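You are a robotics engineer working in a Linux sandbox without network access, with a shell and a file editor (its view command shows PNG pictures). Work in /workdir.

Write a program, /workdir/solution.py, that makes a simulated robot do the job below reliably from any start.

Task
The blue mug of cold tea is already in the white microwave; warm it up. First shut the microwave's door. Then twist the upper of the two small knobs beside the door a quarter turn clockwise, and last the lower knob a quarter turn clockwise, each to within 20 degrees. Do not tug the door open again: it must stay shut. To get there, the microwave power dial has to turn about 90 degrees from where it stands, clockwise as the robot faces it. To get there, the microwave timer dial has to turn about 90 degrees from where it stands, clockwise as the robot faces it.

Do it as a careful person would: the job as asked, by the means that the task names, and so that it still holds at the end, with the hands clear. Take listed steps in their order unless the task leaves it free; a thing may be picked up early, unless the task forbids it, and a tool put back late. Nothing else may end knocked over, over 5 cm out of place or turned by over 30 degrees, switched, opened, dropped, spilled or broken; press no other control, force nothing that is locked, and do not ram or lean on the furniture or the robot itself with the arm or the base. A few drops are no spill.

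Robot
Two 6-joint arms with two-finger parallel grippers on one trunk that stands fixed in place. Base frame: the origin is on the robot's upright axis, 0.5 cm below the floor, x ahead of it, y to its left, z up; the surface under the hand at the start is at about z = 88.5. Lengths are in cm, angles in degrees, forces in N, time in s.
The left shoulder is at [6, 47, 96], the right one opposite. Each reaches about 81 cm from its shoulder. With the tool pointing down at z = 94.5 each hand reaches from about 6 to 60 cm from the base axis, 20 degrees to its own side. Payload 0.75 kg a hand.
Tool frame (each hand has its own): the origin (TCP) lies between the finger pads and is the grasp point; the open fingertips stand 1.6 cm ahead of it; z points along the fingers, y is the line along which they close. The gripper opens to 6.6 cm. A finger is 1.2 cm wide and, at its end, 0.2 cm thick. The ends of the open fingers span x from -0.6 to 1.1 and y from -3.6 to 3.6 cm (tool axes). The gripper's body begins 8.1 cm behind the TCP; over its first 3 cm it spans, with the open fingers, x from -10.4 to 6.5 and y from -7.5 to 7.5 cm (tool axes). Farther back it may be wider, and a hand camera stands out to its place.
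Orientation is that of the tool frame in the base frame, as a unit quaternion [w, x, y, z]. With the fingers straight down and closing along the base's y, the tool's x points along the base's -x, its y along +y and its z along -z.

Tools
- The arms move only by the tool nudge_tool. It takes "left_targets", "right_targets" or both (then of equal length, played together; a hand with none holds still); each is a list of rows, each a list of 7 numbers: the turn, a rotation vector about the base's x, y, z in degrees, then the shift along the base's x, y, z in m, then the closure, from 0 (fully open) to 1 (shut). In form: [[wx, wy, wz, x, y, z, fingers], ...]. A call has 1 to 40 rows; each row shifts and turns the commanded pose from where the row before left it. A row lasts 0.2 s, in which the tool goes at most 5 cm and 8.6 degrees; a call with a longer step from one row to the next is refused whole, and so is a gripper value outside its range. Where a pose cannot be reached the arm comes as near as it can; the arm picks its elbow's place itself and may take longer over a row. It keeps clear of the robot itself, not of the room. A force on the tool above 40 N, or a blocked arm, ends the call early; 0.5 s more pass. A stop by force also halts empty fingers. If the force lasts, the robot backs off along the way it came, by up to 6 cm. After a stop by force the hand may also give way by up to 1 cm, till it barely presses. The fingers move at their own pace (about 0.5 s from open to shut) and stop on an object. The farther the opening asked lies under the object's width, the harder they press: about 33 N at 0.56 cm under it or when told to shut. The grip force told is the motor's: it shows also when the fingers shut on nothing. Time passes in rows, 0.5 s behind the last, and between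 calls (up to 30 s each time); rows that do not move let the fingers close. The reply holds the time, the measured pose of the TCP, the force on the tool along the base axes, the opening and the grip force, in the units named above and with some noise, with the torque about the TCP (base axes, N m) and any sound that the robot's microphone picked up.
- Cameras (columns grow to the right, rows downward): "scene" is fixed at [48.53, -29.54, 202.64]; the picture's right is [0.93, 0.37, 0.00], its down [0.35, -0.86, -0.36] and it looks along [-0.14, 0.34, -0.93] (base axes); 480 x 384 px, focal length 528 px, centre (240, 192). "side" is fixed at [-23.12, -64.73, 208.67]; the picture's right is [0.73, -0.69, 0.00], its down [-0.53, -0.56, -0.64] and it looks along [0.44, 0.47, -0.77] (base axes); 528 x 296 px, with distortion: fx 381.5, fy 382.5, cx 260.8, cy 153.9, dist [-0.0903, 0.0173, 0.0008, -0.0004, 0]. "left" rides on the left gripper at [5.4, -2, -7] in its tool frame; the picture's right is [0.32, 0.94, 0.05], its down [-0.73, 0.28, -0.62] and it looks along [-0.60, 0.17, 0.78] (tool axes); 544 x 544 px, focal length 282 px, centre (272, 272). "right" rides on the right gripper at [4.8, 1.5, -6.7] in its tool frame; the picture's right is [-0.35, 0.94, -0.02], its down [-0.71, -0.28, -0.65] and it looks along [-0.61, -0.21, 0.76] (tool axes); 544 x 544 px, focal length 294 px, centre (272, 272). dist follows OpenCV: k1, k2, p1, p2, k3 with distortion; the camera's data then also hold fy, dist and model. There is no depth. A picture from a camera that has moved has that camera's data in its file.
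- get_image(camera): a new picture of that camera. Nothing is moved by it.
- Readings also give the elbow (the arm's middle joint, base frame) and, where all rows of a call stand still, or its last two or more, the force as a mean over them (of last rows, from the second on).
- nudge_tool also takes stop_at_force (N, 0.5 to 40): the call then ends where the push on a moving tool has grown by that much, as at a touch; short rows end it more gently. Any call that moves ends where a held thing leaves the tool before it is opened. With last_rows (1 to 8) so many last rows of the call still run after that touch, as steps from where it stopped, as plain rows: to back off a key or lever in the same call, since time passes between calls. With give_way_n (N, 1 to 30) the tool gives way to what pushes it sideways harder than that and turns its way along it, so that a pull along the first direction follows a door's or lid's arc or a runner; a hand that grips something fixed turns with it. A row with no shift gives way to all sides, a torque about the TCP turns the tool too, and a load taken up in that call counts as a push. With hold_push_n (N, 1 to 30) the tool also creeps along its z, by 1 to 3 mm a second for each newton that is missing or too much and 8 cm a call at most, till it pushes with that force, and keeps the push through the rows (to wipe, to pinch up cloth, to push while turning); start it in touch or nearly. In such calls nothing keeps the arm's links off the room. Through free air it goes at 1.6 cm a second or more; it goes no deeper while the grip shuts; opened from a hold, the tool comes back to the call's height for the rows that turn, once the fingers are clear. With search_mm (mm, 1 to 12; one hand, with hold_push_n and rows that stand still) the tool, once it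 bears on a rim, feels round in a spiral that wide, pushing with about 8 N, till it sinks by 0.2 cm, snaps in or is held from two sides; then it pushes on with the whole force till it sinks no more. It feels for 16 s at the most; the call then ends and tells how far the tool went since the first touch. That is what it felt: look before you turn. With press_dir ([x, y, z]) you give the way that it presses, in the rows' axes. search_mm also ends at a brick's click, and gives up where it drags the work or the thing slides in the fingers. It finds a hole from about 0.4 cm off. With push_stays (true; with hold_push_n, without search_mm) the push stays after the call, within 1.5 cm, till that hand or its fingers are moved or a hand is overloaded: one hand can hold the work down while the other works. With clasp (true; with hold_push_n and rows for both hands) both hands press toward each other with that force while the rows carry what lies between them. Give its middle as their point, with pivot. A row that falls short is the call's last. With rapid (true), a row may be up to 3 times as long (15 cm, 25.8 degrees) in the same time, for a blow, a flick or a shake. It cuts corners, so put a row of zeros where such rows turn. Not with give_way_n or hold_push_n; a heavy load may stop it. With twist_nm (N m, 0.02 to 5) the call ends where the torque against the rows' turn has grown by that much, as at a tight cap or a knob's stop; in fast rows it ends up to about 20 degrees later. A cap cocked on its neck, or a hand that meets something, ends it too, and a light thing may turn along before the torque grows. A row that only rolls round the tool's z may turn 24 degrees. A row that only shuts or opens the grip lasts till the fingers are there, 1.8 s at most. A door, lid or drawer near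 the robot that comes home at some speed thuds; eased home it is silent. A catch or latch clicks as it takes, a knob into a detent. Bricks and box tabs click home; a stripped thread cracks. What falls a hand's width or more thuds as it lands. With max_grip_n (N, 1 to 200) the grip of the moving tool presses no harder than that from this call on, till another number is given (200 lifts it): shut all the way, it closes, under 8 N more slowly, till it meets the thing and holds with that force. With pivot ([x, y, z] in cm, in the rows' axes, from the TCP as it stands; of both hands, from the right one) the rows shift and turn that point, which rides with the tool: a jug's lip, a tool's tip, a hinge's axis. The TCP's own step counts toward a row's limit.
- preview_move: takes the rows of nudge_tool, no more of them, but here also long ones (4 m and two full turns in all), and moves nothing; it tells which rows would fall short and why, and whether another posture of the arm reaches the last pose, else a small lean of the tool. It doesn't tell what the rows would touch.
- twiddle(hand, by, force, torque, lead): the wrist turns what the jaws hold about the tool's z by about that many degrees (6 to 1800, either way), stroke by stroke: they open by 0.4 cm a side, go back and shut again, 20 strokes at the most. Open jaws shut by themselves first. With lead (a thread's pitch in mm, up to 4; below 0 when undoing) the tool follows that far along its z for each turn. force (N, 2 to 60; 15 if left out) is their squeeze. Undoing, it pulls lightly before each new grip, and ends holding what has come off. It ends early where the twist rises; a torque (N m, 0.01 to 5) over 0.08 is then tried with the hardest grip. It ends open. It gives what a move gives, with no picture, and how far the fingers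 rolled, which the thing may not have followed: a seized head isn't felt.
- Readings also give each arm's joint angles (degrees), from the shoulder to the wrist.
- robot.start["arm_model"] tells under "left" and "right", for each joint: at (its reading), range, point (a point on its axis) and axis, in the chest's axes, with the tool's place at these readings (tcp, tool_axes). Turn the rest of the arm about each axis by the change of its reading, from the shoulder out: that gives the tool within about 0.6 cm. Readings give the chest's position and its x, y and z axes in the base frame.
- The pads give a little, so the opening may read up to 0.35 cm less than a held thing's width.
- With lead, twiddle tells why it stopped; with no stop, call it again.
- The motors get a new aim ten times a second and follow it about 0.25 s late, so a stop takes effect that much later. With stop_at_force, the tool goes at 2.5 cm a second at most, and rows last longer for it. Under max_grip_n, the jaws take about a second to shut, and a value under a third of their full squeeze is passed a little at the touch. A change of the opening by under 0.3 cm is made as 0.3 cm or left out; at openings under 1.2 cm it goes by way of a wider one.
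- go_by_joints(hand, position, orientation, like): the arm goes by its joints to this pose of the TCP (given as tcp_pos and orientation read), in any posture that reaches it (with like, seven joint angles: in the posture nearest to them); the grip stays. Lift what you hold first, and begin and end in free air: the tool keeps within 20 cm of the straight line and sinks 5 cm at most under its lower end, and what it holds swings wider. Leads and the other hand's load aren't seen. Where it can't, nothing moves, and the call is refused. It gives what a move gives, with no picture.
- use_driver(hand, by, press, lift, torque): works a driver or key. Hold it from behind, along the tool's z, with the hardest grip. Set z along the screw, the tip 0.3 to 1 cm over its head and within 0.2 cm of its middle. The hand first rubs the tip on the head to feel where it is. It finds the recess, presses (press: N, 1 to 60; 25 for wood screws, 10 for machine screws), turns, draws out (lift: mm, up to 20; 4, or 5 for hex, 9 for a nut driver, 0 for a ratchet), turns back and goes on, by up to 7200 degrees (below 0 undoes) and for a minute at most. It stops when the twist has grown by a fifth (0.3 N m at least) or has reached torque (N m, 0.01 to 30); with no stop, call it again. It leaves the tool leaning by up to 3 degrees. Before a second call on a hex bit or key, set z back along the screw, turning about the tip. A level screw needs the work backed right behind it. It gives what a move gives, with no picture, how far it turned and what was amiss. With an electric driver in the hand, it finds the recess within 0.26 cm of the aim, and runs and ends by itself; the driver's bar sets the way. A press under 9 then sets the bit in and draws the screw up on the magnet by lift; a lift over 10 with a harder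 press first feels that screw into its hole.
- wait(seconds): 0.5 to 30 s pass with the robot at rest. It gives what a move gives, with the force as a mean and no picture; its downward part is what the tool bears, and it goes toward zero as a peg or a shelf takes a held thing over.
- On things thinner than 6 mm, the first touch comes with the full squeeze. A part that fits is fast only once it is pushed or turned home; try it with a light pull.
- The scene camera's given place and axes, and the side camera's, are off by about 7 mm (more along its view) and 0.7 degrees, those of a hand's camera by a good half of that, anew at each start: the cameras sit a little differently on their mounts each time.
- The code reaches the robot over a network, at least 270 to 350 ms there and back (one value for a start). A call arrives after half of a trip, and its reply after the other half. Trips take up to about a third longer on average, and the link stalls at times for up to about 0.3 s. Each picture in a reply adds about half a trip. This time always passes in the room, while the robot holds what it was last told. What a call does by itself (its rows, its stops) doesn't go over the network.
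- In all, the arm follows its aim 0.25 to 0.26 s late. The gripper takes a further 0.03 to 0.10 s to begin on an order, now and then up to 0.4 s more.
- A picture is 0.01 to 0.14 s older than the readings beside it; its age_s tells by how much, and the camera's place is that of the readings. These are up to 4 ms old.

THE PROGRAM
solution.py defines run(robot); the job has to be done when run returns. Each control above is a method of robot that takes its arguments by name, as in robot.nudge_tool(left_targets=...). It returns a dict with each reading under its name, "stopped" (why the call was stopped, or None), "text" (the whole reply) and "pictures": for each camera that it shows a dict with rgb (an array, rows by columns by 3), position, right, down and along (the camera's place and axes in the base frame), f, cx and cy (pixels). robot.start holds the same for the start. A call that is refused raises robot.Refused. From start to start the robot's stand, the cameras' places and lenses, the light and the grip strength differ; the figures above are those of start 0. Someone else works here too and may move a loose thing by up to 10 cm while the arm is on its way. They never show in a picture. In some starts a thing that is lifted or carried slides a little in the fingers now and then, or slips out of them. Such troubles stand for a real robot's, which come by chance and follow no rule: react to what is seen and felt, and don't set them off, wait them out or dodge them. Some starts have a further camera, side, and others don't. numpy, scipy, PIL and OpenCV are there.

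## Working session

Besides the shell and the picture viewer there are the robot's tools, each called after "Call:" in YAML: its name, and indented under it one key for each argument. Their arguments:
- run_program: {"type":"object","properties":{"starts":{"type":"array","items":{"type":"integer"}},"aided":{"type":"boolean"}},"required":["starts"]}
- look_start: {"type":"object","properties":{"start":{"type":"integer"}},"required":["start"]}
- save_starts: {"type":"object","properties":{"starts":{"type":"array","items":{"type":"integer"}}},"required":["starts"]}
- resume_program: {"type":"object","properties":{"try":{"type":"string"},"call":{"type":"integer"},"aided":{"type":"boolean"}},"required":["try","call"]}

Start 0 reads:
t: 0.0
left_tcp_pos: [30.0, 46.98, 115.75]
left_orientation: [-0.004, -0.001, 1.0, -0.001]
left_wrist_force: [0.5, 0.0, 0.4]
left_ft_torque: [-0.02, -0.04, 0.02]
left_opening: 6.59
left_gripper_force: 0.0
left_joint angles: [0.0, -19.3, 0.0, 91.0, 0.1, 108.9, 0.1]
left_elbow: [1.71, 47.0, 126.29]
right_tcp_pos: [30.0, -47.02, 115.73]
right_orientation: [-0.005, 0.0, 1.0, -0.001]
right_wrist_force: [0.1, 0.4, -0.1]
right_ft_torque: [-0.03, -0.03, -0.03]
right_opening: 6.59
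right_gripper_force: 0.1
right_joint angles: [0.0, -19.2, 0.0, 90.9, -0.1, 108.9, -0.1]
right_elbow: [1.69, -46.98, 126.3]
chest position: [0.01, -0.0, 95.99]
chest axes: [[1.0, 0.0, 0.0], [0.0, 1.0, 0.0], [0.0, 0.0, 1.0]]
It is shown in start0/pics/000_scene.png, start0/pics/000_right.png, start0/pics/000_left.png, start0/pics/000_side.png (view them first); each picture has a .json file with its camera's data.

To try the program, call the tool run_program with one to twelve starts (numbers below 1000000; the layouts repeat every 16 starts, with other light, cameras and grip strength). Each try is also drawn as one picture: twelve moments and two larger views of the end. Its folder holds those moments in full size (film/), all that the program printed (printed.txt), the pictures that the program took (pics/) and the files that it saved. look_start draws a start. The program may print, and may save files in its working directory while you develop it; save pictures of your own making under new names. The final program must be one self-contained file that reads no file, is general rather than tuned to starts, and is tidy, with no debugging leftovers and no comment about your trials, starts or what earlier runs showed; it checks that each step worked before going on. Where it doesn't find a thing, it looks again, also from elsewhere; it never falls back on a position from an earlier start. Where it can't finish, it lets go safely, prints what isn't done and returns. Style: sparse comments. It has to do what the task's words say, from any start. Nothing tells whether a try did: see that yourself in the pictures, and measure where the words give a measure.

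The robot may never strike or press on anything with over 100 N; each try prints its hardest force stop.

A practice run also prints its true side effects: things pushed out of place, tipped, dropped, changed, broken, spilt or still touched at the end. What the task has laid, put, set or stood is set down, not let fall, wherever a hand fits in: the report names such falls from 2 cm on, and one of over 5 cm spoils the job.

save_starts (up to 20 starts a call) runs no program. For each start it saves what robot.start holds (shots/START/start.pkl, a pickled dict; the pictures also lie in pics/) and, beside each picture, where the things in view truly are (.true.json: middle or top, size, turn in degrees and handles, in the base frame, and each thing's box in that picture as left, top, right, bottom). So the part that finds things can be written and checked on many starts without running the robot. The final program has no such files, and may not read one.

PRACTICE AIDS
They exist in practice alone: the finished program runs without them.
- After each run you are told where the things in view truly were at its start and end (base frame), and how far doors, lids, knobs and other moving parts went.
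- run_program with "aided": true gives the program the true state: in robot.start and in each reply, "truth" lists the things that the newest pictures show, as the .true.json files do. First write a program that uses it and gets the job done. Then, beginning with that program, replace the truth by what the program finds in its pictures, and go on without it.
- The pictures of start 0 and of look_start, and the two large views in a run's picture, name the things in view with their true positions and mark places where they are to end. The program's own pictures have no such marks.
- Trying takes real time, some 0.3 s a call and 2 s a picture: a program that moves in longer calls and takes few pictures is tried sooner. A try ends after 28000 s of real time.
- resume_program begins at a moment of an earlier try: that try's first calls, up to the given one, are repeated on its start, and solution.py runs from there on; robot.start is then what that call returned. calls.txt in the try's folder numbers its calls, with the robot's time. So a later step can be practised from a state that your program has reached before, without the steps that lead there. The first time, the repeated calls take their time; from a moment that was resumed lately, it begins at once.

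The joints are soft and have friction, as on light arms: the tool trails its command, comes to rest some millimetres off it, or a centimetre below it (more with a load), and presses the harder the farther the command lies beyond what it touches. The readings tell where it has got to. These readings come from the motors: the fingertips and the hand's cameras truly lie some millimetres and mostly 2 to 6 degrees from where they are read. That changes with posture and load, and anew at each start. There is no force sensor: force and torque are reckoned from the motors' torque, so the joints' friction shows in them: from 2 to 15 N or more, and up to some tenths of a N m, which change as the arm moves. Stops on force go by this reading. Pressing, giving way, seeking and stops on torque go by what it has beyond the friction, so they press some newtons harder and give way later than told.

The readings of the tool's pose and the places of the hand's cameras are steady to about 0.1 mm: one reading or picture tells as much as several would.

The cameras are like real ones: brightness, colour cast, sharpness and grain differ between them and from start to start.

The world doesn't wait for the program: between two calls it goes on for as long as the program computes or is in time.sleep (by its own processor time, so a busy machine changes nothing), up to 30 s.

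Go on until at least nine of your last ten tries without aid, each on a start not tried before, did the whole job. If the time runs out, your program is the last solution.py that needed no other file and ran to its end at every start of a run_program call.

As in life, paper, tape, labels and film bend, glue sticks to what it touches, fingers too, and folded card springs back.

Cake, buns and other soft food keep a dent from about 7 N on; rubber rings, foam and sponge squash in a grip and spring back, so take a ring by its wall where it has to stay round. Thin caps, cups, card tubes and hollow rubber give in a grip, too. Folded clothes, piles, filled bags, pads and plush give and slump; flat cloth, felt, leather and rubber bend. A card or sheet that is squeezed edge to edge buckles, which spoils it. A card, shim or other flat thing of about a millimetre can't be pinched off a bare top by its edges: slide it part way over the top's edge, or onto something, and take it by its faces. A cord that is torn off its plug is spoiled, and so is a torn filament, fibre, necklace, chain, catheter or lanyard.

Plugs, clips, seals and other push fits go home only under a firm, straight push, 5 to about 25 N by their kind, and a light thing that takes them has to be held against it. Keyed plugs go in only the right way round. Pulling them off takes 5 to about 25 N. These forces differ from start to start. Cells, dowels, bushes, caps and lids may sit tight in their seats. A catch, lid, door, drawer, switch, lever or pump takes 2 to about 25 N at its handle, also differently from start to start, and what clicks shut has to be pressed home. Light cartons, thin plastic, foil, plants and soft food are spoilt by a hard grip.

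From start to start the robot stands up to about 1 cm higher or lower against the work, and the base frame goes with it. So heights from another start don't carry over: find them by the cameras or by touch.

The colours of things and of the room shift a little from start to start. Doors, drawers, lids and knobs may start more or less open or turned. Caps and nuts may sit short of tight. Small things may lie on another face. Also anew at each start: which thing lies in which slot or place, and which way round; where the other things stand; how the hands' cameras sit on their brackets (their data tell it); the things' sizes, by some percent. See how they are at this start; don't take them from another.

```bash
cd /workdir; ls -laR . | head -50; cat start0/pics/*.json
```

```text
.:
total 16
drwxr-xr-x  4 agent agent 4096 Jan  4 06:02 .
drwxr-xr-x 22 root  root  4096 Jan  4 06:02 ..
drwxr-xr-x  2 agent agent 4096 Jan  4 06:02 pics
drwxr-xr-x  3 agent agent 4096 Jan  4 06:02 start0

./pics:
total 8
drwxr-xr-x 2 agent agent 4096 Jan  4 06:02 .
drwxr-xr-x 4 agent agent 4096 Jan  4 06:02 ..

./start0:
total 12
drwxr-xr-x 3 agent agent 4096 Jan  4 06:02 .
drwxr-xr-x 4 agent agent 4096 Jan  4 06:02 ..
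drwxr-xr-x 2 agent agent 4096 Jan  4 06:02 pics

./start0/pics:
total 1236
drwxr-xr-x 2 agent agent   4096 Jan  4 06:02 .
drwxr-xr-x 3 agent agent   4096 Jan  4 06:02 ..
-rw-r--r-- 1 agent agent    197 Jan  1  1970 000_left.json
-rw-r--r-- 1 agent agent 392574 Jan  1  1970 000_left.png
-rw-r--r-- 1 agent agent    194 Jan  1  1970 000_right.json
-rw-r--r-- 1 agent agent 341763 Jan  1  1970 000_right.png
-rw-r--r-- 1 agent agent    196 Jan  1  1970 000_scene.json
-rw-r--r-- 1 agent agent 227924 Jan  1  1970 000_scene.png
-rw-r--r-- 1 agent agent    276 Jan  1  1970 000_side.json
-rw-r--r-- 1 agent agent 272089 Jan  1  1970 000_side.png
{"position": [24.69, 44.76, 122.77], "right": [-0.3248, 0.9446, -0.0482], "down": [0.7334, 0.2838, 0.6177], "along": [0.5972, 0.1653, -0.7849], "f": 281.5, "cx": 272.0, "cy": 272.0, "age_s": 0.041}{"position": [25.22, -45.42, 122.46], "right": [0.3495, 0.9369, 0.012], "down": [0.714, -0.2746, 0.644], "along": [0.6066, -0.2166, -0.765], "f": 293.6, "cx": 272.0, "cy": 272.0, "age_s": 0.044}{"position": [48.53, -29.54, 202.64], "right": [0.9288, 0.3707, 0.0], "down": [0.3452, -0.8649, -0.3645], "along": [-0.1351, 0.3385, -0.9312], "f": 527.5, "cx": 240.0, "cy": 192.0, "age_s": 0.036}{"position": [-23.12, -64.73, 208.67], "right": [0.7265, -0.6872, 0.0], "down": [-0.5276, -0.5578, -0.6407], "along": [0.4403, 0.4654, -0.7678], "f": 381.5, "cx": 260.8, "cy": 153.9, "fy": 382.5, "dist": [-0.0903, 0.0173, 0.0008, -0.0004, 0], "model": "radial", "age_s": 0.04}
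```

View /workdir/start0/pics/000_scene.png

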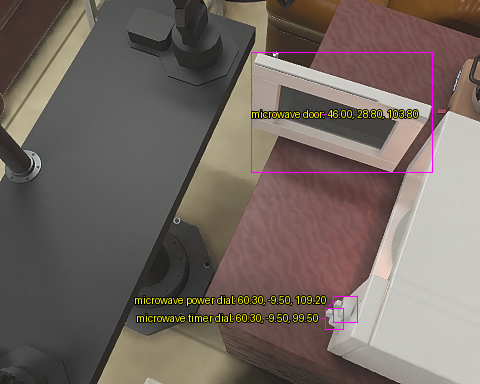

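View /workdir/start0/pics/000_right.png

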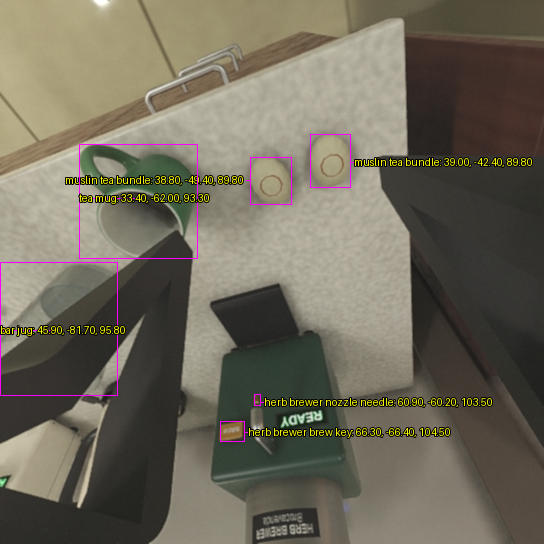

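View /workdir/start0/pics/000_left.png

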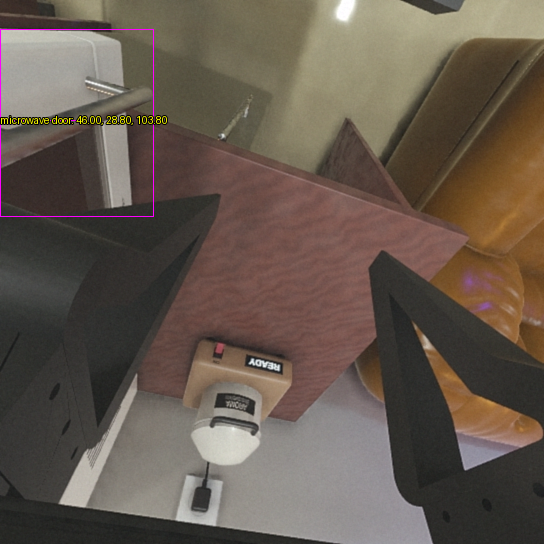

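View /workdir/start0/pics/000_side.png

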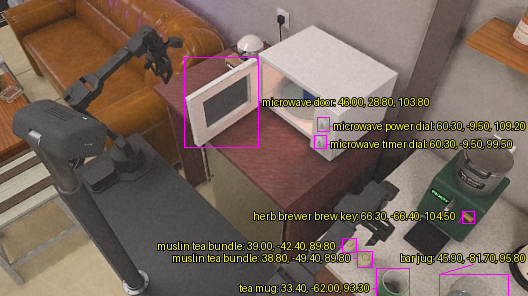

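Call:
save_starts:
  starts: [0,1,2,3,4,5,6,7,8,9,10,11,12,13,14,15]

```text
shots/0: start.pkl, pics/000_scene.true.json, pics/000_right.true.json, pics/000_left.true.json, pics/000_side.true.json
shots/1: start.pkl, pics/000_scene.true.json, pics/000_right.true.json, pics/000_left.true.json, pics/000_side.true.json
shots/2: start.pkl, pics/000_scene.true.json, pics/000_right.true.json, pics/000_left.true.json, pics/000_side.true.json
shots/3: start.pkl, pics/000_scene.true.json, pics/000_right.true.json, pics/000_left.true.json, pics/000_side.true.json
shots/4: start.pkl, pics/000_scene.true.json, pics/000_right.true.json, pics/000_left.true.json, pics/000_side.true.json
shots/5: start.pkl, pics/000_scene.true.json, pics/000_right.true.json, pics/000_left.true.json, pics/000_side.true.json
shots/6: start.pkl, pics/000_scene.true.json, pics/000_right.true.json, pics/000_left.true.json, pics/000_side.true.json
shots/7: start.pkl, pics/000_scene.true.json, pics/000_right.true.json, pics/000_left.true.json, pics/000_side.true.json
shots/8: start.pkl, pics/000_scene.true.json, pics/000_right.true.json, pics/000_left.true.json, pics/000_side.true.json
shots/9: start.pkl, pics/000_scene.true.json, pics/000_right.true.json, pics/000_left.true.json, pics/000_side.true.json
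shots/10: start.pkl, pics/000_scene.true.json, pics/000_right.true.json, pics/000_left.true.json, pics/000_side.true.json
shots/11: start.pkl, pics/000_scene.true.json, pics/000_right.true.json, pics/000_left.true.json, pics/000_side.true.json
shots/12: start.pkl, pics/000_scene.true.json, pics/000_right.true.json, pics/000_left.true.json, pics/000_side.true.json
shots/13: start.pkl, pics/000_scene.true.json, pics/000_right.true.json, pics/000_left.true.json, pics/000_side.true.json
shots/14: start.pkl, pics/000_scene.true.json, pics/000_right.true.json, pics/000_left.true.json, pics/000_side.true.json
shots/15: start.pkl, pics/000_scene.true.json, pics/000_right.true.json, pics/000_left.true.json, pics/000_side.true.json
```

```bash
cd /workdir; nproc; free -g; python3 -c "import cv2, scipy, numpy; print(cv2.__version__, scipy.__version__, numpy.__version__)"; pip list 2>/dev/null | head -60
```

```text
2
               total        used        free      shared  buff/cache   available
Mem:               3           0           3           0           0           3
Swap:              0           0           0
4.12.0 1.16.1 2.3.5
```

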